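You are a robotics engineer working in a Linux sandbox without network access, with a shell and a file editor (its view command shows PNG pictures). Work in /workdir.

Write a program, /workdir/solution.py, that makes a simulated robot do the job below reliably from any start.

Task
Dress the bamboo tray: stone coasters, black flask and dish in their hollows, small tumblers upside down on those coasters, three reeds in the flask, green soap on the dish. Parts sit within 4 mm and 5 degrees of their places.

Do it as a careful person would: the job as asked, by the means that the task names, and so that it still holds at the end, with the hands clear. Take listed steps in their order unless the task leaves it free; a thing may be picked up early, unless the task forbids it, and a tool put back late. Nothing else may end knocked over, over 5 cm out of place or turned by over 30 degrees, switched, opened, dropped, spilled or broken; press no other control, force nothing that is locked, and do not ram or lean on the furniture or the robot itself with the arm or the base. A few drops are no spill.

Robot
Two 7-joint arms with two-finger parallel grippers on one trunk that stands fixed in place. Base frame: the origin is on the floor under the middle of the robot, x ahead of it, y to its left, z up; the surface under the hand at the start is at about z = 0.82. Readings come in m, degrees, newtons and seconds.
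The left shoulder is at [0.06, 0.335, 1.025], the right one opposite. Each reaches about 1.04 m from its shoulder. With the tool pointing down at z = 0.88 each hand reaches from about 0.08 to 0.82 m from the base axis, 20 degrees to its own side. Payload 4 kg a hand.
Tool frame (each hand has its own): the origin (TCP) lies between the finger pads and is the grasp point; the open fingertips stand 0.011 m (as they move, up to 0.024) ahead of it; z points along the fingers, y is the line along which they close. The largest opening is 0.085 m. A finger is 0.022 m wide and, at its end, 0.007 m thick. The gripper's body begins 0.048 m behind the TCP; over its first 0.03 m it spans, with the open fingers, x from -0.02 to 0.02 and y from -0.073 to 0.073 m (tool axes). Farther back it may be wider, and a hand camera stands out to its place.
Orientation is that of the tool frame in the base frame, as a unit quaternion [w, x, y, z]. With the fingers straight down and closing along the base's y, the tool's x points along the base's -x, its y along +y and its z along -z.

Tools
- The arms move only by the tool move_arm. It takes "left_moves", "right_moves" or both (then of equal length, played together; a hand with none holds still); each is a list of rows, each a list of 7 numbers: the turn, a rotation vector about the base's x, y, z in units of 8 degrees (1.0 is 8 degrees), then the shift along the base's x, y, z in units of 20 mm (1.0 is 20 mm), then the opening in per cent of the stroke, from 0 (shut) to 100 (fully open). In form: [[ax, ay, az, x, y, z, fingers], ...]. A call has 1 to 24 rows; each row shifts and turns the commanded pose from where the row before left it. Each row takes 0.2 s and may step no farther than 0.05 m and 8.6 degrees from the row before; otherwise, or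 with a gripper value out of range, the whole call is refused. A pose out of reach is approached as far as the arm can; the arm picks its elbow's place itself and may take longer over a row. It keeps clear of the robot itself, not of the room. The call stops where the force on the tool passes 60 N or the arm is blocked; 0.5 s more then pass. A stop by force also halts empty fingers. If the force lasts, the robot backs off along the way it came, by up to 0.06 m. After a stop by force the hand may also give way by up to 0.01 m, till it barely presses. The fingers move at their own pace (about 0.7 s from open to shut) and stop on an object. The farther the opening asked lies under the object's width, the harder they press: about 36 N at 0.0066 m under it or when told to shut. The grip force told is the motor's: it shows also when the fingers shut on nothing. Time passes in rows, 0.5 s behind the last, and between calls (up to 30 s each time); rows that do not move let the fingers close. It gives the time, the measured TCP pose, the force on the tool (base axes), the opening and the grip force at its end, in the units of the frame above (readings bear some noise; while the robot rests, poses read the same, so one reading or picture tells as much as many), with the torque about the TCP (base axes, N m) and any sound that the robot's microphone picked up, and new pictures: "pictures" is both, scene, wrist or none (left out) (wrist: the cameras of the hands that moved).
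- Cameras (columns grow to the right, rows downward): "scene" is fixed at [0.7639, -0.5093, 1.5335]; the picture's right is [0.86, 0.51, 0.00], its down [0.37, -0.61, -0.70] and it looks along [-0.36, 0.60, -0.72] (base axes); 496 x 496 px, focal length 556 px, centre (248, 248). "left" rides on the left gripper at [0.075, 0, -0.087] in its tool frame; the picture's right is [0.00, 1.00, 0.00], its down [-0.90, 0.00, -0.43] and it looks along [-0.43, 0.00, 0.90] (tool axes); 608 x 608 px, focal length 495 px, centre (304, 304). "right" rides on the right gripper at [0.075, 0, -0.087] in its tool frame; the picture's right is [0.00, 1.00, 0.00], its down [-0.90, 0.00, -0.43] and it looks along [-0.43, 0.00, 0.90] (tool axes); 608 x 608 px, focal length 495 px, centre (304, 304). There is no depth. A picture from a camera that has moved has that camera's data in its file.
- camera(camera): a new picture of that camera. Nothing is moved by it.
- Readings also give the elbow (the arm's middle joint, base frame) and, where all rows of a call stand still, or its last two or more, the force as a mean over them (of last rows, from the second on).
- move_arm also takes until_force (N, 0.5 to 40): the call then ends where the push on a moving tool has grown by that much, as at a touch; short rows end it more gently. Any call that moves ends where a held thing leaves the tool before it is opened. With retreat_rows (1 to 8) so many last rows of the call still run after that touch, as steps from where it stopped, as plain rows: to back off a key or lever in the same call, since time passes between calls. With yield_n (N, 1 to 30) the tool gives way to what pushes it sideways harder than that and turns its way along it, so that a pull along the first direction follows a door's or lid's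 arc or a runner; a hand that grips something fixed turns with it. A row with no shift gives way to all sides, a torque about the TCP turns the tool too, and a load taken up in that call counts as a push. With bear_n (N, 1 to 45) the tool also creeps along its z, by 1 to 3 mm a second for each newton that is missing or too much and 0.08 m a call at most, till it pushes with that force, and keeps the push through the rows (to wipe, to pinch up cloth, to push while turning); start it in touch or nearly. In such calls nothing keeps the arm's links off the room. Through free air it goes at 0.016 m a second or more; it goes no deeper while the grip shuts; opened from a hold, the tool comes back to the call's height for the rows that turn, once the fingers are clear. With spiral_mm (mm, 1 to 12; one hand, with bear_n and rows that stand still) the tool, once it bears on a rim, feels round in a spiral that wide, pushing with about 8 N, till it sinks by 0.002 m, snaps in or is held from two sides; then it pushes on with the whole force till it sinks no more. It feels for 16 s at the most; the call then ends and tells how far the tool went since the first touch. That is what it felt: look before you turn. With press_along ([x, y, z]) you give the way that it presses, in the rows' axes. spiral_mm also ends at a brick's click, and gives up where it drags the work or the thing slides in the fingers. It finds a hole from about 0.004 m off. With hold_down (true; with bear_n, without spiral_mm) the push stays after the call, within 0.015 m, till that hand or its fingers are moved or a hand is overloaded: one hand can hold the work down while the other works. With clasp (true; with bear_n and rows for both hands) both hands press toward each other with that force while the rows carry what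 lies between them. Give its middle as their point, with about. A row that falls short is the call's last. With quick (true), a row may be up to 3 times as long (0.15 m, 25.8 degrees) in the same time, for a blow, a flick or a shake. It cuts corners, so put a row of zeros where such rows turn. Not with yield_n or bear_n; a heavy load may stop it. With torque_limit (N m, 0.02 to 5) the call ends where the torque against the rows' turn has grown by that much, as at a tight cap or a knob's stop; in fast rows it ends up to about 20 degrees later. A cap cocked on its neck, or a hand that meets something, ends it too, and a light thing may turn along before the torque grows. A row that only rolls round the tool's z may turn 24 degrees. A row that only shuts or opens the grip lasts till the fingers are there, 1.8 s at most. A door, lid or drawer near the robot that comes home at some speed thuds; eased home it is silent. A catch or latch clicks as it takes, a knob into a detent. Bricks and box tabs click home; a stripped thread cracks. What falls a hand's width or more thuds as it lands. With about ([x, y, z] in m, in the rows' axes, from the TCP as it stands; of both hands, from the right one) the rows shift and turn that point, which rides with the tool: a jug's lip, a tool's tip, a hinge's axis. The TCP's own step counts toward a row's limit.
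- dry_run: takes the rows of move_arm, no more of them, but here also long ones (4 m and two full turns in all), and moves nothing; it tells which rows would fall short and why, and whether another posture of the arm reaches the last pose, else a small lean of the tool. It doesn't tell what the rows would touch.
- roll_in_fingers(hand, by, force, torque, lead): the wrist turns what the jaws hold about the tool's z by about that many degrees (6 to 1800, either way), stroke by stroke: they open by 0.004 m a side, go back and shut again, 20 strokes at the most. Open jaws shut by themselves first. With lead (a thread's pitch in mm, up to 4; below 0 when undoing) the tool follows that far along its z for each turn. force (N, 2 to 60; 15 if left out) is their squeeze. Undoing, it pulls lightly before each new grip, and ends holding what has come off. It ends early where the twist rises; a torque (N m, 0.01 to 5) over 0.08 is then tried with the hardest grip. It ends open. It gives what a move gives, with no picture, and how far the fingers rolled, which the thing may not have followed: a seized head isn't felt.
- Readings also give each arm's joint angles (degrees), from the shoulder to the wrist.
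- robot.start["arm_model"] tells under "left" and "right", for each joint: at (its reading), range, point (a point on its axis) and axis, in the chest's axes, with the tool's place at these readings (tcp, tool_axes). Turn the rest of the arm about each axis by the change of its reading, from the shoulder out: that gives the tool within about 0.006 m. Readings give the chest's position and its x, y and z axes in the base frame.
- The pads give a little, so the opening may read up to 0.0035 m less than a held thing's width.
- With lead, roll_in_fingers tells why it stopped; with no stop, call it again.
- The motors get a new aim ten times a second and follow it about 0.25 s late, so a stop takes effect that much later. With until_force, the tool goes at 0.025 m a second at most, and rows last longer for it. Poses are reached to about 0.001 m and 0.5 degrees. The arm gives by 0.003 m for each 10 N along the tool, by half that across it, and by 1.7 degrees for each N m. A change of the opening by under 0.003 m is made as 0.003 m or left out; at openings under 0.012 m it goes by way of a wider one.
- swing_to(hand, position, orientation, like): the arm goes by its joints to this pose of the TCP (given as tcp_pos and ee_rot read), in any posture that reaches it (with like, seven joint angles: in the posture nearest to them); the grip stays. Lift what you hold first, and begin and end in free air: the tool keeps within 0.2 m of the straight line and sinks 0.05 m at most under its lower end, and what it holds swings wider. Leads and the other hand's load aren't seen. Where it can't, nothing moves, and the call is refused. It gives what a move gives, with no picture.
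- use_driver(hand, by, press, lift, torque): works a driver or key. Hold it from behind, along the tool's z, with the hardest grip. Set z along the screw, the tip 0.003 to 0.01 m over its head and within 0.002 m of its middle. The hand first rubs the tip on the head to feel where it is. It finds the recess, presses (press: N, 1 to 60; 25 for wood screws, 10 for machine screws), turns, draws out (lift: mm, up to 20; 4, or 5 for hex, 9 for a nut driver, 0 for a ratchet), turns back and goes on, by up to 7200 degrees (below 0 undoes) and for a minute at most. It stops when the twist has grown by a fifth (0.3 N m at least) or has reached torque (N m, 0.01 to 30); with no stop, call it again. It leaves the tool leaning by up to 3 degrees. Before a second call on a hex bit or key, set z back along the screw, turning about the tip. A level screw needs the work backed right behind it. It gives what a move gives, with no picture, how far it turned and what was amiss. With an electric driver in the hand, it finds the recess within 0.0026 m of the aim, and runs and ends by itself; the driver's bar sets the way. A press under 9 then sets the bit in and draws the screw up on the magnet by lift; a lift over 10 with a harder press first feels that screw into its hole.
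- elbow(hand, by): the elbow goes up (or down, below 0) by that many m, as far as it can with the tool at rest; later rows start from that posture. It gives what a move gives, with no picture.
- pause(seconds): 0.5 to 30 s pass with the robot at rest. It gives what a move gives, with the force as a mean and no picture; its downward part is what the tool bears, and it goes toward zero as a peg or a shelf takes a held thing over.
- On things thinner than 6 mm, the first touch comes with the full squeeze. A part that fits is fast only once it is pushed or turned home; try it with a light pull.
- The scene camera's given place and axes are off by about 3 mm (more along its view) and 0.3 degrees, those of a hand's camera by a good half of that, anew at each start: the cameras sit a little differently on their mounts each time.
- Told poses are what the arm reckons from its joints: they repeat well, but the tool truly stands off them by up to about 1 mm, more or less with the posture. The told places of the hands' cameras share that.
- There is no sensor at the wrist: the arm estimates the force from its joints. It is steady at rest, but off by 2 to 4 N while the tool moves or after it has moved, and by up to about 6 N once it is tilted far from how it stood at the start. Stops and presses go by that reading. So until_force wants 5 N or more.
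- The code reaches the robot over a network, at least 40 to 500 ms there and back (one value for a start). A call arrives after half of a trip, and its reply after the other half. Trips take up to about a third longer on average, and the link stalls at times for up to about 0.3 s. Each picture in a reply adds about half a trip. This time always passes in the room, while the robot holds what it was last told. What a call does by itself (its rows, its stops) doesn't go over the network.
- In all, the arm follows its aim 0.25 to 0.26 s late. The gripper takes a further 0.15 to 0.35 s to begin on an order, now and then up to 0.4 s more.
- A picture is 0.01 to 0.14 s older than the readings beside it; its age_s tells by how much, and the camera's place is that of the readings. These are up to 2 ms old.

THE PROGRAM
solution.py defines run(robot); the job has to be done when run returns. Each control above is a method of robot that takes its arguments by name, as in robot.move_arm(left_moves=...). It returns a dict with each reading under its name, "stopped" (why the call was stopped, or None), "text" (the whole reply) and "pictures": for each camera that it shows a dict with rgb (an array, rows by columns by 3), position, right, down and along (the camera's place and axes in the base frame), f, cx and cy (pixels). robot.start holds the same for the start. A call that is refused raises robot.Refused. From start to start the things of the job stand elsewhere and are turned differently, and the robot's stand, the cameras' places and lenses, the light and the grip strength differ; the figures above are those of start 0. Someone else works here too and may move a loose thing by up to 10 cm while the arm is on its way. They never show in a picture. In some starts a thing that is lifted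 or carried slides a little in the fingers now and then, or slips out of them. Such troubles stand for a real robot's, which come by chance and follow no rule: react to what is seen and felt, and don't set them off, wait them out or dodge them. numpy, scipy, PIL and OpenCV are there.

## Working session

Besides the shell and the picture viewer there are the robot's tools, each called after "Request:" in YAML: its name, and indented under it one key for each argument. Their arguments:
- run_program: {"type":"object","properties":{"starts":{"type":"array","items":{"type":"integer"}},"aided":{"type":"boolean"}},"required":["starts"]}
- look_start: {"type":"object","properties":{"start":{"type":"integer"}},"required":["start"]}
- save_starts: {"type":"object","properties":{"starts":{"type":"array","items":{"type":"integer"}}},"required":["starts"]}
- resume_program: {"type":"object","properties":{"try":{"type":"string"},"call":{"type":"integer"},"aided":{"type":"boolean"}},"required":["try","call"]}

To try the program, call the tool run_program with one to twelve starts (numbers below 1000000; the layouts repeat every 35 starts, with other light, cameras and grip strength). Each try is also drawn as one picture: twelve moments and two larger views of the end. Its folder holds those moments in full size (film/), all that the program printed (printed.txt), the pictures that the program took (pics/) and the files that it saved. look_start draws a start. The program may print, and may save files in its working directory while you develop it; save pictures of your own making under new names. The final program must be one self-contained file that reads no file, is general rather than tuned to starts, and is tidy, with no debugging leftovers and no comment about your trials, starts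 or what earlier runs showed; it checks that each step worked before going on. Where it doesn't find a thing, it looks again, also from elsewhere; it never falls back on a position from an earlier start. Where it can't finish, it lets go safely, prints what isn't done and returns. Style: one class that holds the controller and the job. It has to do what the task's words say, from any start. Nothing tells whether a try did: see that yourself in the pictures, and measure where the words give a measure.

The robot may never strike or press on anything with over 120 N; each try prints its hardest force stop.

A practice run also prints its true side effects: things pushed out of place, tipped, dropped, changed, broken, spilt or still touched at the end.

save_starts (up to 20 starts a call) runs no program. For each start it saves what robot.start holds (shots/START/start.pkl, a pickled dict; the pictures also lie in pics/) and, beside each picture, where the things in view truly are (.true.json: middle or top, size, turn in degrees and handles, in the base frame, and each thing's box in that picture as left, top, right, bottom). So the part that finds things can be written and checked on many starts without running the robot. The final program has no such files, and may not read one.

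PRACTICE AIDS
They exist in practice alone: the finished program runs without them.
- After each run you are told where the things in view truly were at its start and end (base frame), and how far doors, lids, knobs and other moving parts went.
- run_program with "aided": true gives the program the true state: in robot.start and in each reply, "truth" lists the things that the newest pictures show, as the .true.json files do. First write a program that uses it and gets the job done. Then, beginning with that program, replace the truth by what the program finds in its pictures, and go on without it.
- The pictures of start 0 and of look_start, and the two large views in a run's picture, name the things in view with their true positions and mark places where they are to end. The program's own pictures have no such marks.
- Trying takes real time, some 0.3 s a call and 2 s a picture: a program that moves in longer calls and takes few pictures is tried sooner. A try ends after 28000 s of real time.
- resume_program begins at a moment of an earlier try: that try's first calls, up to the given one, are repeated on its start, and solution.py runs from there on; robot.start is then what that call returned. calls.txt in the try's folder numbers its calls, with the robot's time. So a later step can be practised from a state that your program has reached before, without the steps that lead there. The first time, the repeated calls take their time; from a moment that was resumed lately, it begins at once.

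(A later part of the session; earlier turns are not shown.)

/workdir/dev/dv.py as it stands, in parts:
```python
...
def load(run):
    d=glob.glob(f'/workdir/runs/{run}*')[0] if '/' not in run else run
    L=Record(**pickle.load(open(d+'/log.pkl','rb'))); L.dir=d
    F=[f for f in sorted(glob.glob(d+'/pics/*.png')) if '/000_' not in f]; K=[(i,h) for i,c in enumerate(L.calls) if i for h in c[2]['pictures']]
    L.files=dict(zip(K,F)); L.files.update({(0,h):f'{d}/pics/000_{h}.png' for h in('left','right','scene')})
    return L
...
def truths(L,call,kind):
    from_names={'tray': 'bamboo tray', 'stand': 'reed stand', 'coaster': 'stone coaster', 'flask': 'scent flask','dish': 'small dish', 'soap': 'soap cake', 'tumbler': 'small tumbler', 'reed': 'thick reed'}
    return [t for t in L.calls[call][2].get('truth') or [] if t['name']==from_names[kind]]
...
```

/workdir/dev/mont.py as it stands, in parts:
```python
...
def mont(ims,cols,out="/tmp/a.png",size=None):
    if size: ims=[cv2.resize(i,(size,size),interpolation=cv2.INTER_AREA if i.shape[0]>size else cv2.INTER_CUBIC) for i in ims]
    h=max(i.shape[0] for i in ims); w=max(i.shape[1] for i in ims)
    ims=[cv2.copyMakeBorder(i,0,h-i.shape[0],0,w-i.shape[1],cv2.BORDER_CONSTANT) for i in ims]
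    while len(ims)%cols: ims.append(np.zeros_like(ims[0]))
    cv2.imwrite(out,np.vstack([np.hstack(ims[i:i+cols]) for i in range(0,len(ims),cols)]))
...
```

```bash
            if not step(hand, raised(thing.pose @ inverse(grasp.pose), rise)):
                return False
            if not self.confirm(thing, [self.look(hand)]) or length(self.body(thing).pose[:3, 3] - planned) > 0.008:
                self.shift(hand, (high - rise) * UP)
                return False
        tool = thing.pose @ inverse(grasp.pose)
        if self.move(hand, raised(tool, low)):
            self.feel(hand, tool, 0.004)
            if length((self.tools[hand] - tool)[:3, 3]) < 0.004:
                self.close(hand, grasp)
        outward = thing.pose[:3, 2] if thing.kind == "reed" and thing.base is not None else UP
        thing.is_sure = hand in self.grips
        if thing.is_sure:
            thing.base, thing.is_handled = None, True
        self.shift(hand, self.cruise(thing, thing.pose) * outward, pace=0.015)
        return self.still_holds(hand)

    def close(self, hand, grasp):
        """Shuts a hand on a thing, and opens it again if it finds something else or nothing."""
        self.set_fingers(hand, grasp.width - SQUEEZE)
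        if self.is_gripping(hand, grasp.width):
            self.grips[hand] = Record(**vars(grasp))
        else:
            self.set_fingers(hand, min(grasp.width + TAKE_GAP, STROKE))

    def release(self, hand):
        self.set_fingers(hand, min(self.grips.pop(hand).width + PUT_GAP, STROKE))

    def still_holds(self, hand):
        """Whether a hand has its thing. One that has slipped out counts as lost."""
        if hand in self.grips and not self.is_gripping(hand, self.grips[hand].width):
            thing = self.grips.pop(hand).thing
            thing.is_known = thing.is_sure = self.holder(thing) is not None
        return hand in self.grips

    def pass_over(self, giver, meeting, regrasp):
        """Turns the thing in a hand on its side and gives it to the other hand."""
        taker, thing = self.other(giver), regrasp.thing
        if not self.travel(giver, meeting):
            return
        self.check_grip(giver, [self.look(giver)])
        self.openings[taker] = min(regrasp.width + TAKE_GAP + 0.006, STROKE)
        outward = (thing.pose @ inverse(self.seat_pose(thing.seat)))[:3, 2]

        def before(gap):
            return frame(gap * outward) @ thing.pose @ inverse(regrasp.pose)

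        for step, gap in ((self.travel, 0.09), (self.move, 0.035)):
            if not (self.still_holds(giver) and step(taker, before(gap))):
                break
            view = self.look(taker)
            view.blockers += hand_solids(self.tools[giver], self.readings[giver + "_gripper_width"])
            pose, support = self.fit(thing, [view], (2, 2, 2, 1.5, 1.5, 1.5), frame(self.body(thing).pose[:3, 3]))
            if support > thing.shape.proof and self.still_holds(giver):
                self.grips[giver].pose, thing.pose = inverse(self.tools[giver]) @ pose, pose
        else:
            if self.move(taker, before(0.035)) and self.feel(taker, before(0), 0.004):
                self.close(taker, regrasp)
        leaver, way = (giver, -outward) if taker in self.grips else (taker, outward)
        if leaver == giver and self.still_holds(giver):
            self.release(giver)
        self.shift(leaver, 0.08 * way)
        self.park(leaver)

    def put(self, hand, seat):
        """Sets the thing in a hand on a seat, and lets go once it is felt to stand there."""
        grip = self.grips[hand]
        thing, spin, views = grip.thing, self.put_costs(hand, [grip], seat)[1][0], []

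        def above(rise):
            return self.seat_pose(seat, spin, rise) @ inverse(grip.pose)

        def way_to(rise):
            return (self.seat_pose(seat, spin, rise) - thing.pose)[:3, 3]

        def measure():
            views.append(self.look(hand))
            if not self.still_holds(hand):
                return False
            self.check_grip(hand, views)
            return seat.base is None or self.track(seat.base, views[-1:])

        high, low = self.cruise(thing, self.seat_pose(seat)), seat.depth + 0.008
        if not self.park(self.other(hand)):
            return
        if thing.kind == "reed" and self.travel(hand, frame((-0.04, 0, 0)) @ above(high)):
            measure()
        if not (self.still_holds(hand) and self.travel(hand, above(high)) and measure()):
            return
        if self.move(hand, above(low)) and measure() and self.move(hand, above(low)):
            for _ in range(3):
                if length(way_to(low)[:2]) > 0.0005 and self.still_holds(hand):
                    self.shift(hand, way_to(low))
            if self.still_holds(hand):
                self.feel(hand, frame(way_to(-0.007)) @ self.tools[hand])
        if self.still_holds(hand) and -0.0045 < -way_to(0)[2] < 0.005 + seat.depth / 10:
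            self.release(hand)
            self.note_seated(thing, seat, spin)
            self.shift(hand, max(high - seat.depth, 0.07) * UP, pace=0.015)
            self.confirm(thing, [self.look(hand)])
        elif hand in self.grips:
            self.shift(hand, way_to(high), pace=0.015)

    def set_aside(self, hand):
        """Frees a hand: at a free place if it can, else on whatever is beneath."""
        seat = self.spare_seat(hand)
        for _ in range(3):
            if seat is not None and self.still_holds(hand):
                self.put(hand, seat)
        if self.still_holds(hand):
            thing = self.grips[hand].thing
            stance, half = self.stance(thing, thing.pose)
            self.feel(hand, raised(self.tools[hand], COUNTER + half[2] - stance[2, 3]), 0.004)
            self.release(hand)
            thing.is_known = thing.is_sure = False
            self.shift(hand, 0.1 * UP)

    # ------------------------------------------------------------ the job

    def advance(self, thing):
        """Takes the next step that brings a thing nearer to its seat; tells whether there was one."""
        hand = self.holder(thing)
        if hand is None:
            _, hand, grasp = self.plan_take(thing)
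            if hand is None:
                return False
            self.pick(hand, grasp)
        elif self.is_wrong_way_up(thing) and (plan := self.plan_pass(hand, self.grips[hand]))[0] < np.inf:
            self.pass_over(hand, *plan[1:])
        elif self.put_costs(hand, [self.grips[hand]], thing.seat)[0][0] < DETOUR:
            self.put(hand, thing.seat)
        else:
            self.set_aside(hand)
        for hand in SIDES:
            self.still_holds(hand)
        return True

    def settle(self, thing):
        """Brings a thing to its seat, whatever becomes of it on the way."""
        for steps_left in range(12, -1, -1):
            if not (self.locate(thing) and self.locate(thing.seat.base)) or self.is_seated(thing):
                break
            if not (steps_left and self.advance(thing)):
                break
        if self.holder(thing):
            self.set_aside(self.holder(thing))

    def assign(self, kind, seat):
        """Gives a seat to the nearest spare thing of a kind."""
        spare = [thing for thing in self.things if thing.kind == kind and thing.seat is None]
        thing = min(spare, key=lambda thing: length((thing.pose - self.seat_pose(seat))[:3, 3]))
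        thing.seat = seat
        return thing

    def parts(self):
        """The parts with their seats, in the order of the task."""
        tray, seat = self.things[0], self.seat_on
        coasters = [self.assign("coaster", seat(tray, frame((x, 0, 0)), TRAY_DEPTH)) for x in COASTER_HOLLOWS]
        flask = self.assign("flask", seat(tray, frame((FLASK_HOLLOW, 0, 0)), TRAY_DEPTH))
        dish = self.assign("dish", seat(tray, frame((DISH_HOLLOW, 0, 0)), TRAY_DEPTH))
        height = 2 * (SHAPES["coaster"].half[2] + SHAPES["tumbler"].half[2]) - TRAY_DEPTH
        tumblers = [self.assign("tumbler", seat(tray, frame((x, 0, height)) @ turn("x", 180), needs=coaster))
                    for x, coaster in zip(COASTER_HOLLOWS, coasters)]
        reeds = [self.assign("reed", seat(flask, frame((x, 0, 0)) @ turn("y", lean), FLASK_DEPTH, flask))
                 for x, lean in FLASK_HOLES]
        soap = self.assign("soap", seat(dish, np.eye(4), DISH_DEPTH, dish))
        return [*coasters, flask, dish, *tumblers, *reeds, soap]

    def review(self, parts):
        """Looks the tray over; what doesn't seem to sit well is left in doubt. Coasters show by their tumblers."""
        tray = self.things[0]
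        views = [view for x in (-0.085, 0.085) for view in self.look_down(carried(tray.pose, (x, 0, 0.05)), 0.22)]
        for thing in parts:
            if views and thing.kind != "coaster" and self.is_seated(thing):
                thing.is_sure = self.confirm(thing, views) and self.misfit(thing) < 1

    def dress(self):
        """Does the job and tells what remains undone."""
        if not self.survey():
            return ["the tray wasn't found"]
        parts = self.parts()
        for _ in range(3):
            for thing in parts:
                if thing.seat.needs is None or self.is_seated(thing.seat.needs):
                    self.settle(thing)
            self.review(parts)
            if all(map(self.is_seated, parts)):
                break
        return [f"a {thing.kind} isn't seen to be in its place" for thing in parts if not self.is_seated(thing)]

    def work(self):
        """Does the job, and ends with the hands empty and clear."""
        try:
            undone = self.dress()
        except self.robot.Refused as refusal:
            undone = [f"the robot refused a move ({refusal})"]
        with suppress(self.robot.Refused):
            for hand in SIDES:
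                if self.still_holds(hand):
                    self.set_aside(hand)
                self.park(hand)
        print("Not done: " + "; ".join(undone) + "." if undone else "The tray is dressed.")


def run(robot):
    TrayDresser(robot).work()
E
sed -i 's/^COUNTER = 0.82$/COUNTER = 0.82\nWORKSPACE = (0.3, -0.65), (0.95, 0.65)/' p1_head.py
cat > tail.py <<'E'


# ================================================================ development logging
import pickle, time, traceback
NAMES = {'tray': 'bamboo tray', 'stand': 'reed stand', 'coaster': 'stone coaster', 'flask': 'scent flask',
         'dish': 'small dish', 'soap': 'soap cake', 'tumbler': 'small tumbler', 'reed': 'thick reed'}
np.set_printoptions(precision=1, suppress=True, linewidth=220)


class Spy:
    def __init__(self, robot, say):
        self.robot, self.start, self.Refused, self.calls, self.say = robot, robot.start, robot.Refused, [], say
        self.keep('start', {}, robot.start)

    def keep(self, name, args, reply):
        slim = dict(reply)
        slim['pictures'] = {c: {k: v for k, v in p.items() if k != 'rgb'} for c, p in (reply.get('pictures') or {}).items()}
        self.calls.append((name, args, slim))

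    def __getattr__(self, name):
        def call(**args):
            reply = getattr(self.robot, name)(**args)
            self.keep(name, args, reply)
            if 'left the tool' in (reply.get('stopped') or ''):
                self.say('!! SLIP', [reply[h + '_tcp_pos'] for h in SIDES if h + '_moves' in args])
            elif reply.get('stopped') and 'changed by as much' in reply['stopped']:
                pass
            elif reply.get('stopped'):
                self.say('!! STOP', reply['stopped'][:110], [reply[h + '_force'] for h in SIDES if h + '_moves' in args])
            for line in reply['text'].split('\n'):
                if any(w in line.lower() for w in ('sound', 'thud', 'short', 'heard')) and 'stopped' not in line:
                    self.say('!! TEXT', line[:200])
            return reply
        return call


class Logged(TrayDresser):
    fits, quiet = [], False

    def say(self, *a):
        print('%3d %5.1f' % (len(self.robot.calls) - 1, self.readings['time']), *a, file=self.out, flush=True)

    def truth(self, thing, pose):
        c = self.body(thing, pose).pose[:3, 3]
        T = [t for t in self.readings.get('truth') or [] if t['name'] == NAMES[thing.kind] and 'centre' in t]
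        if not T:
            return ''
        t = min(T, key=lambda t: length(c - t['centre']))
        return 'E%s T%s' % ((c - t['centre']) * 1000, t.get('tilt'))

    def logfit(self, thing, views, spread, anchor, guess, pose, support):
        start = thing.pose if guess is None else guess
        if guess is None and (thing.kind != 'tray' or support < .55 or length((pose - start)[:3, 3]) > .003):
            A = frame(start[:3, 3]) if anchor is None else anchor
            d = twist_between(np.eye(4), inverse(A) @ pose @ inverse(start) @ A)
            self.say('   fit', thing.kind + '*' * bool(self.holder(thing)), '%.2f' % support, d[:3] * 1000, np.degrees(d[3:]),
                     'tilt %.1f' % angle(pose[:3, 2], UP), self.truth(thing, pose))
        self.fits.append(dict(kind=thing.kind, name=thing.number, views=[(v.call, v.hand, v.pose, v.blockers) for v in views], spread=spread, anchor=anchor,
                              start=start, pose=pose.copy(), support=support, guess=guess is not None, held=self.holder(thing), call=len(self.robot.calls) - 1,
                              others=[vars(self.body(o)) for o in self.known() if o is not thing]))

    def fit(self, thing, views, spread, anchor=None, guess=None):
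        pose, support = super().fit(thing, views, spread, anchor, guess)
        if not self.quiet:
            self.logfit(thing, views, spread, anchor, guess, pose, support)
        return pose, support

    def fit_leaning(self, thing, views, spread, anchor, leans):
        self.quiet = True
        pose, support = super().fit_leaning(thing, views, spread, anchor, leans)
        self.quiet = False
        self.logfit(thing, views, spread, anchor, None, pose, support)
        return pose, support

    def confirm(self, thing, views):
        ok = super().confirm(thing, views)
        if not ok:
            self.say('!! confirm failed', thing.kind, 'views', len(views), 'tint', bool(views) and self.has_tint(thing, thing.pose, views))
        elif thing.is_handled and thing.base is thing.seat.base:
            m = self.misfit(thing)
            self.say('!!' if m > .85 else '  ', 'misfit', thing.kind, '%.2f' % m)
        return ok

    def view(self, hand):
        v = super().view(hand)
        v.call = len(self.robot.calls) - 1
        return v

    def move(self, hand, *poses, **o):
        ok = super().move(hand, *poses, **o)
        miss = twist_between(poses[-1], self.tools[hand])
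        q = np.array(self.readings[hand + '_joint angles'])
        if 'until_force' in o:
            self.say('   feel', ok, miss[:3] * 1000, 'F', self.readings[hand + '_force'])
        elif not ok and not (length(miss[:2]) < .003 and -.009 < miss[2] < 0):
            self.say('!! move', hand, ok, 'miss', miss[:3] * 1000, np.degrees(miss[3:]), 'q', q, 'model', self.posture(hand, poses[-1])[:7])
        return ok

    def set_fingers(self, hand, opening):
        super().set_fingers(hand, opening)
        r = self.readings
        self.say('   fingers', hand, '%.1f ->' % (opening * 1000), r[hand + '_gripper_width'], r[hand + '_finger_force'], r[hand + '_force'])

    def plan_take(self, thing):
        cost, hand, g = result = super().plan_take(thing)
        if self.holder(thing):
            pass
        elif hand:
            t = thing.pose @ inverse(g.pose)
            self.say('!!' * int(cost > DETOUR) + 'plan', thing.kind, hand, 'cost %.1f' % cost, 'w %.0f' % (g.width * 1000), 'at', thing.pose[:3, 3] * 1000,
                     'az %.0f lean %.0f' % (np.degrees(np.arctan2(t[1, 0], t[0, 0])), np.degrees(np.arctan2(t[2, 0], -t[2, 2]))))
        else:
            self.say('!! no plan', thing.kind)
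        return result


def traced(name):
    def method(self, *a, **k):
        def short(x):
            if isinstance(x, Record):
                return getattr(x, 'kind', None) or getattr(getattr(x, 'thing', None), 'kind', '')
            return x if isinstance(x, (str, bool, type(None))) else ''
        if name not in ('route', 'search'):
            self.say('!! ' * (name in ('find', 'set_aside', 'inspect')) + name, *[short(x) for x in a])
        result = getattr(TrayDresser, name)(self, *a, **k)
        if name == 'search':
            self.say('!! ' * (len(self.robot.calls) > 22 or not result) + 'search', a[0].kind, result, a[0].pose[:3, 3] * 1000, 'tilt %.0f' % angle(a[0].pose[:3, 2], UP), self.truth(a[0], a[0].pose))
        elif result is None and name == 'route' or result is False:
            self.say('!!', name, '->', result)
        elif name == 'put' and a[0] in self.grips:
            self.say('!! put ended holding')
        return result
    setattr(Logged, name, method)


for _name in ('route', 'search', 'pick', 'put', 'pass_over', 'find', 'inspect', 'set_aside', 'review'):
    traced(_name)


def run(robot):
    d = Logged(Spy(robot, lambda *a: d.say(*a)))
    d.out, d.fits = open('dev.log', 'w'), []
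    try:
        d.work()
        d.say('END')
    except Exception:
        d.say(traceback.format_exc())
        print(traceback.format_exc()[-300:])
    pickle.dump(dict(calls=d.robot.calls, fits=[{k: ([(c, h, p, [vars(b) for b in B]) for c, h, p, B in v] if k == 'views' else v)
                                                 for k, v in f.items()} for f in d.fits], mounts=d.mounts), open('log.pkl', 'wb'))
E
sed -i 's/try: d.dress()/try: d.work()/' replay.py
cat > t6.py <<'E'
# offline planning over all layouts with true poses
from dv import *
N={'tray':'bamboo tray','stand':'reed stand','coaster':'stone coaster','flask':'scent flask','dish':'small dish','soap':'soap cake','tumbler':'small tumbler'}
def world(s):
    st=pickle.load(open(f'/workdir/shots/{s}/start.pkl','rb')); D=TrayDresser(Record(start=st)); T=truth_of(s)
    for k,n in N.items():
        for t in T.get(n,[]):
            th=D.add(k); th.pose=tpose(t); th.is_known=th.is_sure=True
    tray,stand=D.things[:2]; D.spots=[t.pose[:2,3] for t in D.things[2:]]
    for x in STAND_HOLES: D.add('reed',D.seat_on(stand,frame((x,0,0)),STAND_DEPTH))
    x,y=tray.pose[:2,3]
    D.unseen_zones=[solid(frame((x+0.5+b,y,COUNTER)),(0.5,2,h)) for b,h in((0.06,0.08),(0.125,0.2),(0.2,1))]
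    return D
def lean(t): return np.degrees(np.arctan2(t[2,0],-t[2,2]))
if __name__=='__main__':
  for s in map(int,sys.argv[1:]):
    D=world(s); out=[]; t0=time.time()
    if len(D.things)<12: print(s,'truth incomplete',len(D.things)); continue
    for th in D.parts():
        c,h,g=D.plan_take(th); k=th.kind
        if h is None: out.append(k[0]+':NONE')
        else:
            if D.is_wrong_way_up(th): g=D.plan_pass(h,g)[2]
            out.append('%s:%s%.1f/%d%s'%(k[0],h[0].upper(),c,round(lean(D.seat_pose(th.seat)@inverse(g.pose))),'*'*int(g.cost>0.1)))
        D.note_seated(th,th.seat)
    print(s,'%.2f'%D.things[0].pose[0,3],' '.join(out),'%.0fs'%(time.time()-t0),flush=True)
E
sh mk.sh; (OMP_NUM_THREADS=1 python t6.py $(seq 0 17) > /tmp/o1 2>&1 &  OMP_NUM_THREADS=1 python t6.py $(seq 18 34) > /tmp/o2 2>&1; wait); cat /tmp/o1 /tmp/o2
```

```text
0 0.63 c:L0.1/18 c:R0.1/18 f:R0.0/18 d:R2.9/10 t:L0.5/25 t:R0.2/10 r:L0.1/18 r:L0.6/32 r:R0.5/30 s:L0.3/25 5s
1 0.77 c:L3.8/18 c:R1.0/25 f:L2.6/40* d:R10.0/50* t:R0.3/25 t:L0.7/32 r:R1.2/25 r:L3.8/56 r:R1.3/27 s:R0.3/25 2s
2 0.80 c:R1.0/32 c:L2.1/40 f:R1.1/25 d:R2.9/32* t:L0.3/25 t:L0.7/25 r:L2.4/50 r:R2.3/19 r:L3.5/44 s:L0.4/32 2s
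3 0.63 c:R0.1/18 c:L0.0/18 f:R0.2/10 d:R3.3/10 t:L0.2/18 t:L0.2/18 r:R0.2/18 r:R0.9/12 r:R0.3/20 s:R0.3/25 5s
4 truth incomplete 11
5 0.64 c:L0.3/10 c:R0.1/18 f:R0.2/18 d:R4.3/18* t:L0.2/18 t:R0.2/18 r:R0.3/18 r:R0.8/12 r:R0.4/20 s:R0.5/18 5s
6 0.69 c:R0.1/18 c:L0.1/18 f:L0.0/18 d:L2.8/25* t:L0.2/18 t:R0.2/18 r:L0.2/25 r:R1.3/18 r:L0.9/20 s:L0.3/25 4s
7 truth incomplete 11
8 truth incomplete 11
9 0.74 c:L0.0/18 c:L0.1/18 f:R0.4/18 d:R4.4/18 t:R0.2/18 t:R0.4/25 r:R0.5/25 r:L2.5/31 r:R1.1/28 s:R0.2/25 3s
10 0.69 c:L0.0/18 c:L0.2/25 f:R0.2/18 d:R3.0/18 t:L0.2/18 t:L0.2/18 r:R0.2/18 r:R1.2/18 r:R0.7/23 s:R0.5/25 4s
11 0.67 c:L0.0/18 c:R0.1/25 f:L0.0/18 d:R2.9/18 t:R0.2/18 t:R0.2/18 r:L0.1/25 r:L0.7/32 r:R0.7/28 s:R0.4/25 5s
12 truth incomplete 11
13 0.68 c:L0.0/18 c:L0.0/18 f:R0.0/18 d:R3.3/18 t:R0.2/18 t:L0.2/18 r:R0.2/18 r:R1.4/18 r:R0.7/31 s:R0.4/25 5s
14 0.64 c:R0.3/18 c:R0.1/18 f:R0.0/18 d:R3.3/10 t:R0.2/18 t:L0.2/18 r:R0.2/18 r:R0.8/12 r:R0.4/20 s:R0.7/18 6s
15 0.69 c:L0.1/18 c:L0.1/18 f:R0.0/18 d:R2.9/10 t:L0.6/25 t:R0.2/18 r:R0.3/25 r:R1.6/18 r:R0.7/30 s:R0.5/25 4s
16 0.78 c:L2.4/18 c:R0.5/32 f:R4.3/25* d:R4.4/10* t:R0.5/25 t:L0.6/32 r:R1.0/25 r:L3.8/56 r:R1.4/28 s:R0.4/25 2s
17 0.68 c:L0.1/18 c:L0.1/25 f:R0.0/18 d:R2.5/18 t:R0.2/18 t:R0.2/18 r:L0.1/25 r:L1.0/32 r:R0.7/28 s:R0.4/25 5s
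18 0.69 c:L0.0/18 c:R0.6/18 f:R0.2/18 d:R4.0/10* t:R0.2/18 t:L0.2/18 r:R0.2/18 r:R1.3/19 r:R0.8/25 s:R0.3/25 4s
19 0.67 c:L0.4/10 c:L0.0/18 f:L0.4/18 d:R3.2/10 t:R0.3/10 t:R0.2/18 r:L0.1/25 r:L0.8/32 r:R0.7/30 s:R2.7/25 4s
20 0.79 c:L0.2/18 c:L0.1/25 f:L0.3/25 d:R3.6/18* t:R0.3/18 t:R0.9/25 r:L2.5/50 r:L2.5/31 r:L3.5/50 s:R0.3/25 3s
21 0.73 c:L0.1/18 c:R0.5/18 f:R0.4/18 d:R3.7/18 t:R0.3/25 t:L0.4/25 r:R0.4/25 r:R1.8/19 r:R1.1/28 s:R0.2/25 3s
22 0.74 c:R0.0/18 c:L0.8/32 f:L0.6/18 d:L0.8/25 t:L0.2/18 t:L0.6/25 r:L0.9/25 r:R1.6/19 r:L1.1/25 s:L0.2/25 3s
23 truth incomplete 11
24 0.69 c:L0.0/18 c:L0.2/18 f:R0.3/10 d:R2.4/18* t:R0.2/18 t:R0.2/18 r:R0.2/18 r:R1.3/18 r:R0.9/27 s:R0.2/25 4s
25 0.69 c:L0.3/10 c:L0.0/18 f:R0.0/18 d:R2.9/10 t:L0.3/25 t:L0.2/18 r:R0.1/18 r:R1.3/18 r:R0.7/30 s:R0.5/25 4s
26 0.69 c:L0.0/18 c:L0.0/18 f:L0.1/25 d:R4.6/18* t:R0.2/18 t:R0.2/18 r:R0.3/25 r:L1.3/31 r:R0.9/30 s:R0.4/25 4s
27 0.73 c:L0.6/10 c:L0.1/18 f:L0.5/18 d:R4.6/32 t:R0.4/18 t:R0.3/18 r:L0.4/25 r:L1.2/31 r:R1.5/30 s:R0.2/25 3s
28 0.79 c:L0.1/25 c:L0.4/32 f:R0.2/25 d:R4.6/10* t:R0.4/25 t:L0.7/32 r:R1.5/25 r:R4.1/44 r:R1.5/28 s:R0.3/25 3s
29 0.68 c:L0.0/18 c:R0.1/18 f:R0.3/25 d:R3.1/10 t:L0.4/25 t:R0.2/18 r:R0.2/18 r:R1.3/18 r:R0.7/31 s:R0.2/25 4s
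30 0.73 c:L0.0/18 c:L0.3/25 f:R0.3/18 d:R4.3/18 t:L0.4/25 t:L0.4/25 r:R0.4/25 r:R1.7/19 r:R1.1/30 s:R0.2/25 3s
31 0.69 c:L0.0/18 c:R0.1/18 f:R0.0/18 d:R3.1/10 t:R0.2/18 t:R0.4/25 r:R0.1/18 r:R1.2/18 r:R0.8/25 s:R0.6/18 5s
32 0.77 c:L0.1/25 c:L0.4/25 f:R5.0/25* d:R5.3/40 t:R0.4/25 t:L0.6/32 r:R0.9/25 r:L3.8/56 r:R1.2/30 s:R0.2/25 3s
33 0.79 c:L0.1/25 c:R0.4/32 f:L1.7/40 d:R5.1/10* t:L1.1/32 t:L0.7/32 r:R1.4/25 r:L3.8/56 r:R1.5/25 s:R0.2/25 2s
34 0.72 c:R0.2/18 c:R1.2/32 f:R0.1/18 d:L1.7/32* t:L0.7/10 t:L0.2/18 r:R0.4/25 r:R1.4/12 r:R1.5/25 s:L0.2/25 4s
```

Request:
run_program:
  starts: [0,1,2,4]
  aided: true

```text
start 0: the program ran to its end; ended at 240 s after 108 calls; force stops 0; side effects: none; picture: runs/011_start0/film.png
truly, at the start (base frame, m): bamboo tray middle [0.633, 0.066, 0.827], turned -91.0 degrees; stone coaster middle [0.436, 0.251, 0.825], turned -154.0 degrees; small tumbler middle [0.558, 0.298, 0.859], turned 80.0 degrees; stone coaster middle [0.515, 0.134, 0.825], turned -101.0 degrees; small tumbler middle [0.394, 0.046, 0.859], turned 103.0 degrees; scent flask middle [0.503, 0.023, 0.855], turned -69.0 degrees; thick reed middle [0.518, -0.083, 0.911], turned -95.0 degrees; thick reed middle [0.515, -0.115, 0.911], turned -95.0 degrees; thick reed middle [0.512, -0.147, 0.911], turned -95.0 degrees; small dish middle [0.422, -0.083, 0.827], turned -81.0 degrees; soap cake middle [0.499, -0.259, 0.828], turned 176.0 degrees; reed stand middle [0.517, -0.117, 0.837], turned -95.0 degrees; hair dryer middle [0.786, 0.345, 0.857], turned -90.0 degrees; paper coaster middle [0.755, 0.022, 0.82], turned -103.0 degrees; reed diffuser middle [0.8, 0.135, 0.862], turned -90.0 degrees; drinking glass middle [0.583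, -0.492, 0.864], turned -83.0 degrees
truly, at the end (base frame, m): bamboo tray middle [0.633, 0.066, 0.827], turned -91.0 degrees; stone coaster middle [0.634, 0.108, 0.836], turned -154.0 degrees; small tumbler middle [0.571, 0.402, 0.847], turned 23.0 degrees; stone coaster middle [0.634, 0.191, 0.836], turned -72.0 degrees; small tumbler middle [0.394, 0.046, 0.859], turned 103.0 degrees; scent flask middle [0.632, 0.024, 0.866], turned -91.0 degrees; thick reed middle [0.518, -0.083, 0.911], turned -95.0 degrees; thick reed middle [0.515, -0.115, 0.911], turned -95.0 degrees; thick reed middle [0.512, -0.147, 0.911], turned -95.0 degrees; small dish middle [0.632, -0.06, 0.838], turned -91.0 degrees; soap cake middle [0.499, -0.259, 0.828], turned 176.0 degrees; hair dryer middle [0.786, 0.345, 0.857], turned -90.0 degrees; drinking glass middle [0.583, -0.492, 0.864], turned -83.0 degrees; reed diffuser middle [0.8, 0.135, 0.862], turned -90.0 degrees
truly, parts that move: hair dryer switch slides from 0 (shut) to 16 (open) mm: -0 at the start, -0 to -0 on the way, -0 at the end; bamboo box drawer slides from 0 (shut) to 150 (open) mm: 0 at the start, 0 to 0 on the way, 0 at the end
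    return _nx.concatenate(arrs, 0, dtype=dtype, casting=casting)
           ~~~~~~~~~~~~~~~^^^^^^^^^^^^^^^^^^^^^^^^^^^^^^^^^^^^^^^
ValueError: need at least one array to concatenate

start 1: the program ran to its end; ended at 605 s after 267 calls; force stops 0; side effects: gt stand tipped; picture: runs/011_start1/film.png
truly, at the start (base frame, m): bamboo tray middle [0.774, -0.041, 0.827], turned -91.0 degrees; stone coaster middle [0.673, 0.105, 0.825], turned -90.0 degrees; small tumbler middle [0.595, 0.1, 0.859], turned 97.0 degrees; stone coaster middle [0.636, 0.011, 0.825], turned -83.0 degrees; small tumbler middle [0.61, 0.189, 0.859], turned -88.0 degrees; scent flask middle [0.66, -0.091, 0.855], turned -75.0 degrees; thick reed middle [0.666, -0.161, 0.911], turned -85.0 degrees; thick reed middle [0.669, -0.192, 0.911], turned -85.0 degrees; thick reed middle [0.671, -0.224, 0.911], turned -85.0 degrees; small dish middle [0.584, -0.171, 0.827], turned -99.0 degrees; soap cake middle [0.574, -0.274, 0.828], turned 158.0 degrees; reed stand middle [0.671, -0.194, 0.837], turned -85.0 degrees
truly, at the end (base frame, m): bamboo tray middle [0.774, -0.041, 0.827], turned -91.0 degrees; stone coaster middle [0.777, 0.085, 0.836], turned -92.0 degrees; small tumbler middle [0.778, 0.084, 0.881], turned -39.0 degrees; stone coaster middle [0.775, 0.002, 0.836], turned -99.0 degrees; small tumbler middle [0.776, 0.001, 0.881], turned 118.0 degrees; scent flask middle [0.772, -0.084, 0.866], turned -92.0 degrees; thick reed middle [0.772, -0.084, 0.931], turned -151.0 degrees; thick reed middle [0.774, -0.064, 0.931], turned -16.0 degrees; thick reed middle [0.778, -0.212, 0.839], turned -82.0 degrees; small dish middle [0.771, -0.167, 0.838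], turned -91.0 degrees; soap cake middle [0.771, -0.166, 0.851], turned 156.0 degrees
Not done: a reed isn't seen to be in its place.

start 2: the program ran to its end; ended at 632 s after 286 calls; force stops 0; side effects: none; picture: runs/011_start2/film.png
truly, at the start (base frame, m): bamboo tray middle [0.797, -0.105, 0.827], turned 87.0 degrees; stone coaster middle [0.594, 0.189, 0.825], turned -3.0 degrees; small tumbler middle [0.566, 0.105, 0.859], turned -71.0 degrees; stone coaster middle [0.736, 0.184, 0.825], turned -22.0 degrees; small tumbler middle [0.56, -0.025, 0.859], turned -144.0 degrees; scent flask middle [0.644, -0.044, 0.855], turned 112.0 degrees; thick reed middle [0.668, -0.141, 0.911], turned -96.0 degrees; thick reed middle [0.665, -0.173, 0.911], turned -96.0 degrees; thick reed middle [0.661, -0.205, 0.911], turned -96.0 degrees; small dish middle [0.572, -0.164, 0.827], turned 4.0 degrees; soap cake middle [0.692, 0.039, 0.828], turned -4.0 degrees; reed stand middle [0.666, -0.175, 0.837], turned -96.0 degrees
truly, at the end (base frame, m): bamboo tray middle [0.797, -0.105, 0.827], turned 87.0 degrees; stone coaster middle [0.797, -0.147, 0.836], turned -6.0 degrees; small tumbler middle [0.797, -0.147, 0.881], turned 54.0 degrees; stone coaster middle [0.792, -0.231, 0.836], turned -10.0 degrees; small tumbler middle [0.793, -0.231, 0.881], turned 98.0 degrees; scent flask middle [0.8, -0.064, 0.866], turned 87.0 degrees; thick reed middle [0.8, -0.063, 0.931], turned -62.0 degrees; thick reed middle [0.801, -0.044, 0.931], turned -16.0 degrees; thick reed middle [0.799, -0.084, 0.931], turned -61.0 degrees; small dish middle [0.804, 0.022, 0.838], turned -93.0 degrees; soap cake middle [0.804, 0.022, 0.851],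 turned 23.0 degrees
truly, parts that move: hair dryer switch slides from 0 (shut) to 16 (open) mm: -0 at the start, -0 to -0 on the way, -0 at the end
The tray is dressed.

start 4: the program ran to its end; ended at 1517 s after 732 calls; force stops 0; side effects: none; picture: runs/011_start4/film.png
truly, at the start (base frame, m): bamboo tray middle [0.672, 0.05, 0.827], turned -91.0 degrees; stone coaster middle [0.562, 0.205, 0.825], turned -89.0 degrees; small tumbler middle [0.48, 0.341, 0.859], turned -157.0 degrees; stone coaster middle [0.453, 0.117, 0.825], turned -121.0 degrees; small tumbler middle [0.692, 0.345, 0.859], turned 76.0 degrees; scent flask middle [0.553, 0.06, 0.855], turned 21.0 degrees; thick reed middle [0.539, -0.031, 0.911], turned -95.0 degrees; thick reed middle [0.536, -0.062, 0.911], turned -95.0 degrees; thick reed middle [0.533, -0.094, 0.911], turned -95.0 degrees; small dish middle [0.675, -0.212, 0.827], turned -51.0 degrees; soap cake middle [0.463, 0.253, 0.828], turned 54.0 degrees; drinking glass middle [0.633, -0.492, 0.864], turned -83.0 degrees
truly, at the end (base frame, m): bamboo tray middle [0.672, 0.05, 0.827], turned -91.0 degrees; stone coaster middle [0.674, 0.176, 0.836], turned -121.0 degrees; small tumbler middle [0.673, 0.175, 0.881], turned 154.0 degrees; stone coaster middle [0.673, 0.092, 0.836], turned -91.0 degrees; small tumbler middle [0.692, 0.345, 0.859], turned 76.0 degrees; scent flask middle [0.672, 0.008, 0.866], turned 89.0 degrees; thick reed middle [0.671, 0.008, 0.931], turned -46.0 degrees; thick reed middle [0.671, -0.013, 0.931], turned -106.0 degrees; thick reed middle [0.672, 0.028, 0.931], turned -166.0 degrees; small dish middle [0.67, -0.076, 0.838], turned 89.0 degrees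; soap cake middle [0.671, -0.075, 0.851], turned 10.0 degrees; drinking glass middle [0.633, -0.492, 0.864], turned -83.0 degrees
truly, parts that move: hair dryer switch slides from 0 (shut) to 16 (open) mm: -0 at the start, -0 to -0 on the way, -0 at the end; bamboo box drawer slides from 0 (shut) to 150 (open) mm: 0 at the start, 0 to 0 on the way, 0 at the end
Not done: a tumbler isn't seen to be in its place.
```

```bash
cd /workdir; cat > dev/bang.sh <<'E'
# usage: bang.sh 011 [maxlines]
for d in /workdir/runs/$1*; do echo "== $(basename $d) $(tail -1 $d/dev.log | cut -c1-60)"; grep -n '!!\|Error\|line ' $d/dev.log | cut -c1-${3:-150} | head -${2:-25}; done
E
sh dev/bang.sh 011 30; cat runs/011_start2/printed.txt | head -5
```

```text
== 011_start0 
68:104 232.1 !! SLIP [[0.5554, 0.2967, 0.9836]]
69:104 234.0 !! move left False miss [ -0.6  -0.2 -13.5] [0. 0. 0.] q [ -2.8  20.9 -19.   97.   24.8  52.5 -58. ] model [-12.   19.   -0.   95.8  15.5
70:104 234.0 !! pick -> False
71:104 234.0 !! find tumbler
73:108 239.7 !! confirm failed tumbler views 2 tint True
75:  File "solution.py", line 1352, in run
78:  File "solution.py", line 1196, in work
80:  File "solution.py", line 1187, in dress
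83:  File "solution.py", line 1143, in settle
86:  File "solution.py", line 963, in locate
89:  File "solution.py", line 1333, in method
91:  File "solution.py", line 954, in find
94:  File "solution.py", line 1333, in method
96:  File "solution.py", line 879, in search
99:  File "solution.py", line 462, in sightings
100:    points = np.vstack([np.linspace(*line, endpoint=False) for line in zip(starts, ends, pieces)])
104:ValueError: need at least one array to concatenate
== 011_start1 267 604.4 END
15: 27  87.3 !! SLIP [[0.6732, 0.1034, 0.8532]]
18: 29  93.9 !! pick -> False
19: 29  93.9 !! inspect coaster
75:109 256.3 !! TEXT right hand out of reach, approached as far as the arm can: row 3 (row 3: joint 4 at its end (1 is at the shoulder); short by 0.01
76:109 259.2 !! move right False miss [ 173.7 -273.7   41.3] [21.4 -3.3 13. ] q [ -3.8  72.5 -12.3   2.  -28.7 102.9  81.2] model [ 33.7  46.4   0.   
77:109 259.2 !! pick -> False
80:110 259.2 !! TEXT right hand out of reach, approached as far as the arm can: row 1 (row 1: joint 4 at its end (1 is at the shoulder); short by 0.01
81:110 261.2 !! move right False miss [ 172.4 -273.6   50. ] [21.6 -3.6 13. ] q [ -3.9  71.8 -12.5   2.1 -28.8 103.2  81. ] model [ 33.7  46.4   0.   
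82:110 261.2 !! pick -> False
85:111 261.2 !! TEXT right hand out of reach, approached as far as the arm can: row 1 (row 1: joint 4 at its end (1 is at the shoulder); short by 0.01
86:111 263.3 !! move right False miss [ 170.8 -273.    59.3] [21.6 -3.7 13. ] q [ -3.8  71.3 -12.6   1.4 -28.9 103.8  80.3] model [ 33.7  46.4   0.   
87:111 263.3 !! pick -> False
90:112 263.3 !! TEXT right hand out of reach, approached as far as the arm can: row 1 (row 1: joint 4 at its end (1 is at the shoulder); short by 0.01
91:112 265.3 !! move right False miss [ 169.1 -272.7   69.4] [21.8 -4.  12.9] q [ -3.8  70.6 -12.7   1.3 -28.9 104.1  79.8] model [ 33.7  46.4   0.   
92:112 265.3 !! pick -> False
95:113 265.3 !! TEXT right hand out of reach, approached as far as the arm can: row 1 (row 1: joint 4 at its end (1 is at the shoulder); short by 0.01
96:113 267.4 !! move right False miss [ 167.4 -272.6   78.8] [21.7 -4.4 12.7] q [ -3.8  69.9 -12.8   1.2 -28.9 104.5  79.3] model [ 33.7  46.4   0.   
97:113 267.4 !! pick -> False
186:231 522.6 !! SLIP [[0.6679, -0.2228, 1.0878]]
187:231 524.4 !! move right False miss [  0.4  -0.8 -11.3] [-0.  -0.1  0. ] q [ 22.7  26.1  12.5  70.5   4.9  61.  -24.1] model [ 16.1  26.2   0.   67
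188:231 524.4 !! pick -> False
189:231 524.4 !! find reed
192:235 529.9 !! confirm failed reed views 2 tint True
193:235 529.9 !! search reed True [ 727.6 -108.2  823. ] tilt 90 E[ -44.1   40.8 -108. ] T7
194:235 529.9 !! inspect reed
196:237 537.4 !! no plan reed
231:258 575.5 !! no plan reed
250:262 585.7 !! no plan reed
== 011_start2 286 631.9 END
158:222 499.9 !! put ended holding
167:232 516.1 !! put ended holding
176:243 533.4 !! put ended holding
== 011_start4 732 1516.8 END
28: 47 121.8 !! SLIP [[0.4509, 0.1204, 0.8544]]
31: 49 128.6 !! pick -> False
32: 49 128.6 !! inspect coaster
96:147 325.2 !! confirm failed tumbler views 1 tint True
97:148 326.4 !! pick -> False
98:148 326.4 !! inspect tumbler
100:150 330.9 !! confirm failed tumbler views 1 tint True
101:150 330.9 !! find tumbler
102:154 336.7 !! search tumbler False [313.9  87.3 820. ] tilt 0 E[-359.1  -87.7  -22. ] T180
103:172 374.0 !! search tumbler True [654.3 -79.8 820. ] tilt 0 E[ -18.7 -254.8  -22. ] T180
104:172 374.0 !! inspect tumbler
109:176 386.8 !! confirm failed tumbler views 1 tint True
110:177 387.9 !! pick -> False
111:177 387.9 !! inspect tumbler
116:181 397.1 !! confirm failed tumbler views 1 tint True
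117:182 398.3 !! pick -> False
118:182 398.3 !! inspect tumbler
123:186 407.4 !! confirm failed tumbler views 1 tint True
124:187 408.6 !! pick -> False
125:187 408.6 !! inspect tumbler
130:191 417.9 !! confirm failed tumbler views 1 tint True
131:192 419.0 !! pick -> False
132:192 419.0 !! inspect tumbler
137:196 428.4 !! confirm failed tumbler views 1 tint True
138:197 429.6 !! pick -> False
139:197 429.6 !! inspect tumbler
144:201 438.8 !! confirm failed tumbler views 1 tint True
145:202 440.0 !! pick -> False
146:202 440.0 !! inspect tumbler
151:206 449.3 !! confirm failed tumbler views 1 tint True
The tray is dressed.
```

```bash
cd /workdir; sed -n '10,20p;174,200p' runs/011_start1/dev.log | cut -c1-150; cd dev; cat > x.py <<'E'
from dv import *
L=load('011_start1')
print(L.calls[27][2]['stopped'],L.calls[231][2]['stopped'])
ims=[cv2.imread(L.files[k]) for k in sorted(L.files) if 225<=k[0]<=237]
print([k for k in sorted(L.files) if 225<=k[0]<=237])
for i in (227,233,235,237):
    for t in truths(L,i,'reed')+truths(L,i,'stand'): print(i,t)
mont(ims,5,size=380)
E
python x.py | cut -c1-250
```

```text
 20  49.2 plan coaster left cost 4.0 w 64 at [673.5 104.9 820. ] az 0 lean 18
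 20  49.2 pick left coaster
 22  81.7    fit coaster 0.90 [-0.4 -0.4 -0.6] [ 0. -0. -0.] tilt 0.0 E[ 0.1 -0.5 -0.1] T0
 24  84.3    fit coaster 0.74 [ 0.1 -0.1 -0.9] [-0.  -0.  -0.1] tilt 0.0 E[ 0.3 -0.6 -0.4] T0
 26  87.3    feel True [ 0.3 -0.2  0.1] F [1.1, -0.3, -0.3]
 27  87.3 !! SLIP [[0.6732, 0.1034, 0.8532]]
 27  89.5    fingers left 52.0 -> 0.052 0.2 [1.2, -1.3, -1.4]
 28  91.6    fingers left 80.0 -> 0.0799 0.0 [1.2, -1.4, -1.3]
 29  93.9 !! pick -> False
 29  93.9 !! inspect coaster
 31  96.2    fit coaster 1.00 [ 3.  -3.6  0. ] [0.  0.  0.1] tilt 0.0 E[ 0.3 -0.1  0.5] T0
219 497.1    fingers left 14.0 -> 0.0139 0.1 [1.1, -3.2, -0.9]
221 499.9    fit flask 0.78 [-0.  -0.1  0.1] [ 0.  -0.  -0.4] tilt 0.0 E[-0.1 -0.   0.1] T0
221 499.9    fit reed 0.77 [ 0.  -0.1  0. ] [-0.4  1.1 -0. ] tilt 7.1 E[-1.  -0.1 -0.2] T7
221 499.9    misfit reed 0.34
221 499.9 plan reed right cost 1.4 w 6 at [ 673.6 -227.   826. ] az -10 lean 25
221 499.9 pick right reed
225 513.3    fit stand 0.77 [ 0.1  1.8 -0.2] [-0. -0.  0.] tilt 0.0 E[-0.1  0.8 -0.2] T0
225 513.3    fit reed 0.66 [-0.  -0.1 -0.1] [-0.5 -0.  -0. ] tilt 0.5 E[ 0.6  0.2 -0.1] T1
227 516.1    fit stand 0.82 [ 0.1 -0.2 -0.2] [-0.  -0.  -0.1] tilt 0.0 E[-0.   0.5 -0.2] T0
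227 516.1    fit reed 0.77 [ 0.   0.1 -0. ] [-0.1  0.1  0. ] tilt 0.6 E[ 0.8  0.2 -0. ] T1
229 520.3    feel True [-0.5 -0.3 -0.6] F [-1.6, 0.9, -2.6]
230 522.6    fingers right -6.0 -> 0.0061 29.0 [-1.7, 0.8, -2.7]
231 522.6 !! SLIP [[0.6679, -0.2228, 1.0878]]
231 524.4 !! move right False miss [  0.4  -0.8 -11.3] [-0.  -0.1  0. ] q [ 22.7  26.1  12.5  70.5   4.9  61.  -24.1] model [ 16.1  26.2   0.   67.9 -
231 524.4 !! pick -> False
231 524.4 !! find reed
235 529.9    fit flask 0.72 [ 0.  -1.8  0. ] [ 0.  -0.   0.1] tilt 0.0 E[0.2 0.2 0. ] T0
235 529.9    fit reed 0.13 [ 0.2 -0.2 -0.1] [-1.2  0.1  0. ] tilt 5.3 E[ -0.1 -19.2  -0.2] T0
235 529.9 !! confirm failed reed views 2 tint True
235 529.9 !! search reed True [ 727.6 -108.2  823. ] tilt 90 E[ -44.1   40.8 -108. ] T7
235 529.9 !! inspect reed
237 537.4    fit reed 0.87 [ 0.1 -0.   0. ] [ 0.  -0.  -0.1] tilt 90.0 E[ -44.    40.8 -108. ] T7
237 537.4 !! no plan reed
237 537.4 plan soap right cost 0.1 w 42 at [ 574.2 -274.   820. ] az 45 lean 18
237 537.4 pick right soap
239 541.7    fit soap 0.68 [-0.2 -0.6 -0.1] [ 0.   0.  -0.1] tilt 0.0 E[-0.  -0.6  0.4] T0
241 544.3    fit soap 0.72 [ 0.2  0.2 -1. ] [-0.  0. -0.] tilt 0.0 E[ 0.1 -0.3 -0.5] T0
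stopped in row 1 (left hand): the held thing left the tool; the commanded pose is now the measured one stopped in row 7 (right hand): the held thing left the tool; the commanded pose is now the measured one
[(225, 'right'), (227, 'right'), (233, 'right'), (235, 'right'), (237, 'right')]
227 {'name': 'thick reed', 'centre': [0.772, -0.084, 0.931], 'size': [0.006, 0.006, 0.17], 'yaw': -151.0, 'tilt': 0, 'foot_top_z': [0.846, 1.016]}
227 {'name': 'thick reed', 'centre': [0.774, -0.064, 0.931], 'size': [0.006, 0.006, 0.17], 'yaw': -16.0, 'tilt': 7, 'foot_top_z': [0.846, 1.015]}
227 {'name': 'thick reed', 'centre': [0.673, -0.225, 0.911], 'size': [0.006, 0.006, 0.17], 'yaw': -85.0, 'tilt': 1, 'foot_top_z': [0.826, 0.996]}
227 {'name': 'reed stand', 'centre': [0.671, -0.194, 0.837], 'size': [0.092, 0.044, 0.034], 'yaw': -85.0, 'tilt': 0, 'foot_top_z': [0.82, 0.854]}
233 {'name': 'thick reed', 'centre': [0.772, -0.084, 0.931], 'size': [0.006, 0.006, 0.17], 'yaw': -151.0, 'tilt': 0, 'foot_top_z': [0.846, 1.016]}
233 {'name': 'thick reed', 'centre': [0.774, -0.064, 0.931], 'size': [0.006, 0.006, 0.17], 'yaw': -16.0, 'tilt': 7, 'foot_top_z': [0.846, 1.015]}
233 {'name': 'thick reed', 'centre': [0.673, -0.223, 0.911], 'size': [0.006, 0.006, 0.17], 'yaw': -106.0, 'tilt': 2, 'foot_top_z': [0.826, 0.996]}
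233 {'name': 'reed stand', 'centre': [0.671, -0.194, 0.837], 'size': [0.092, 0.044, 0.034], 'yaw': -85.0, 'tilt': 0, 'foot_top_z': [0.82, 0.854]}
235 {'name': 'thick reed', 'centre': [0.772, -0.084, 0.931], 'size': [0.006, 0.006, 0.17], 'yaw': -151.0, 'tilt': 0, 'foot_top_z': [0.846, 1.016]}
235 {'name': 'thick reed', 'centre': [0.774, -0.064, 0.931], 'size': [0.006, 0.006, 0.17], 'yaw': -16.0, 'tilt': 7, 'foot_top_z': [0.846, 1.015]}
235 {'name': 'thick reed', 'centre': [0.673, -0.223, 0.911], 'size': [0.006, 0.006, 0.17], 'yaw': -106.0, 'tilt': 2, 'foot_top_z': [0.826, 0.996]}
235 {'name': 'reed stand', 'centre': [0.671, -0.194, 0.837], 'size': [0.092, 0.044, 0.034], 'yaw': -85.0, 'tilt': 0, 'foot_top_z': [0.82, 0.854]}
237 {'name': 'thick reed', 'centre': [0.772, -0.084, 0.931], 'size': [0.006, 0.006, 0.17], 'yaw': -151.0, 'tilt': 0, 'foot_top_z': [0.846, 1.016]}
237 {'name': 'thick reed', 'centre': [0.774, -0.064, 0.931], 'size': [0.006, 0.006, 0.17], 'yaw': -16.0, 'tilt': 7, 'foot_top_z': [0.846, 1.015]}
237 {'name': 'thick reed', 'centre': [0.673, -0.223, 0.911], 'size': [0.006, 0.006, 0.17], 'yaw': -106.0, 'tilt': 2, 'foot_top_z': [0.826, 0.996]}
237 {'name': 'reed stand', 'centre': [0.671, -0.194, 0.837], 'size': [0.092, 0.044, 0.034], 'yaw': -85.0, 'tilt': 0, 'foot_top_z': [0.82, 0.854]}
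```

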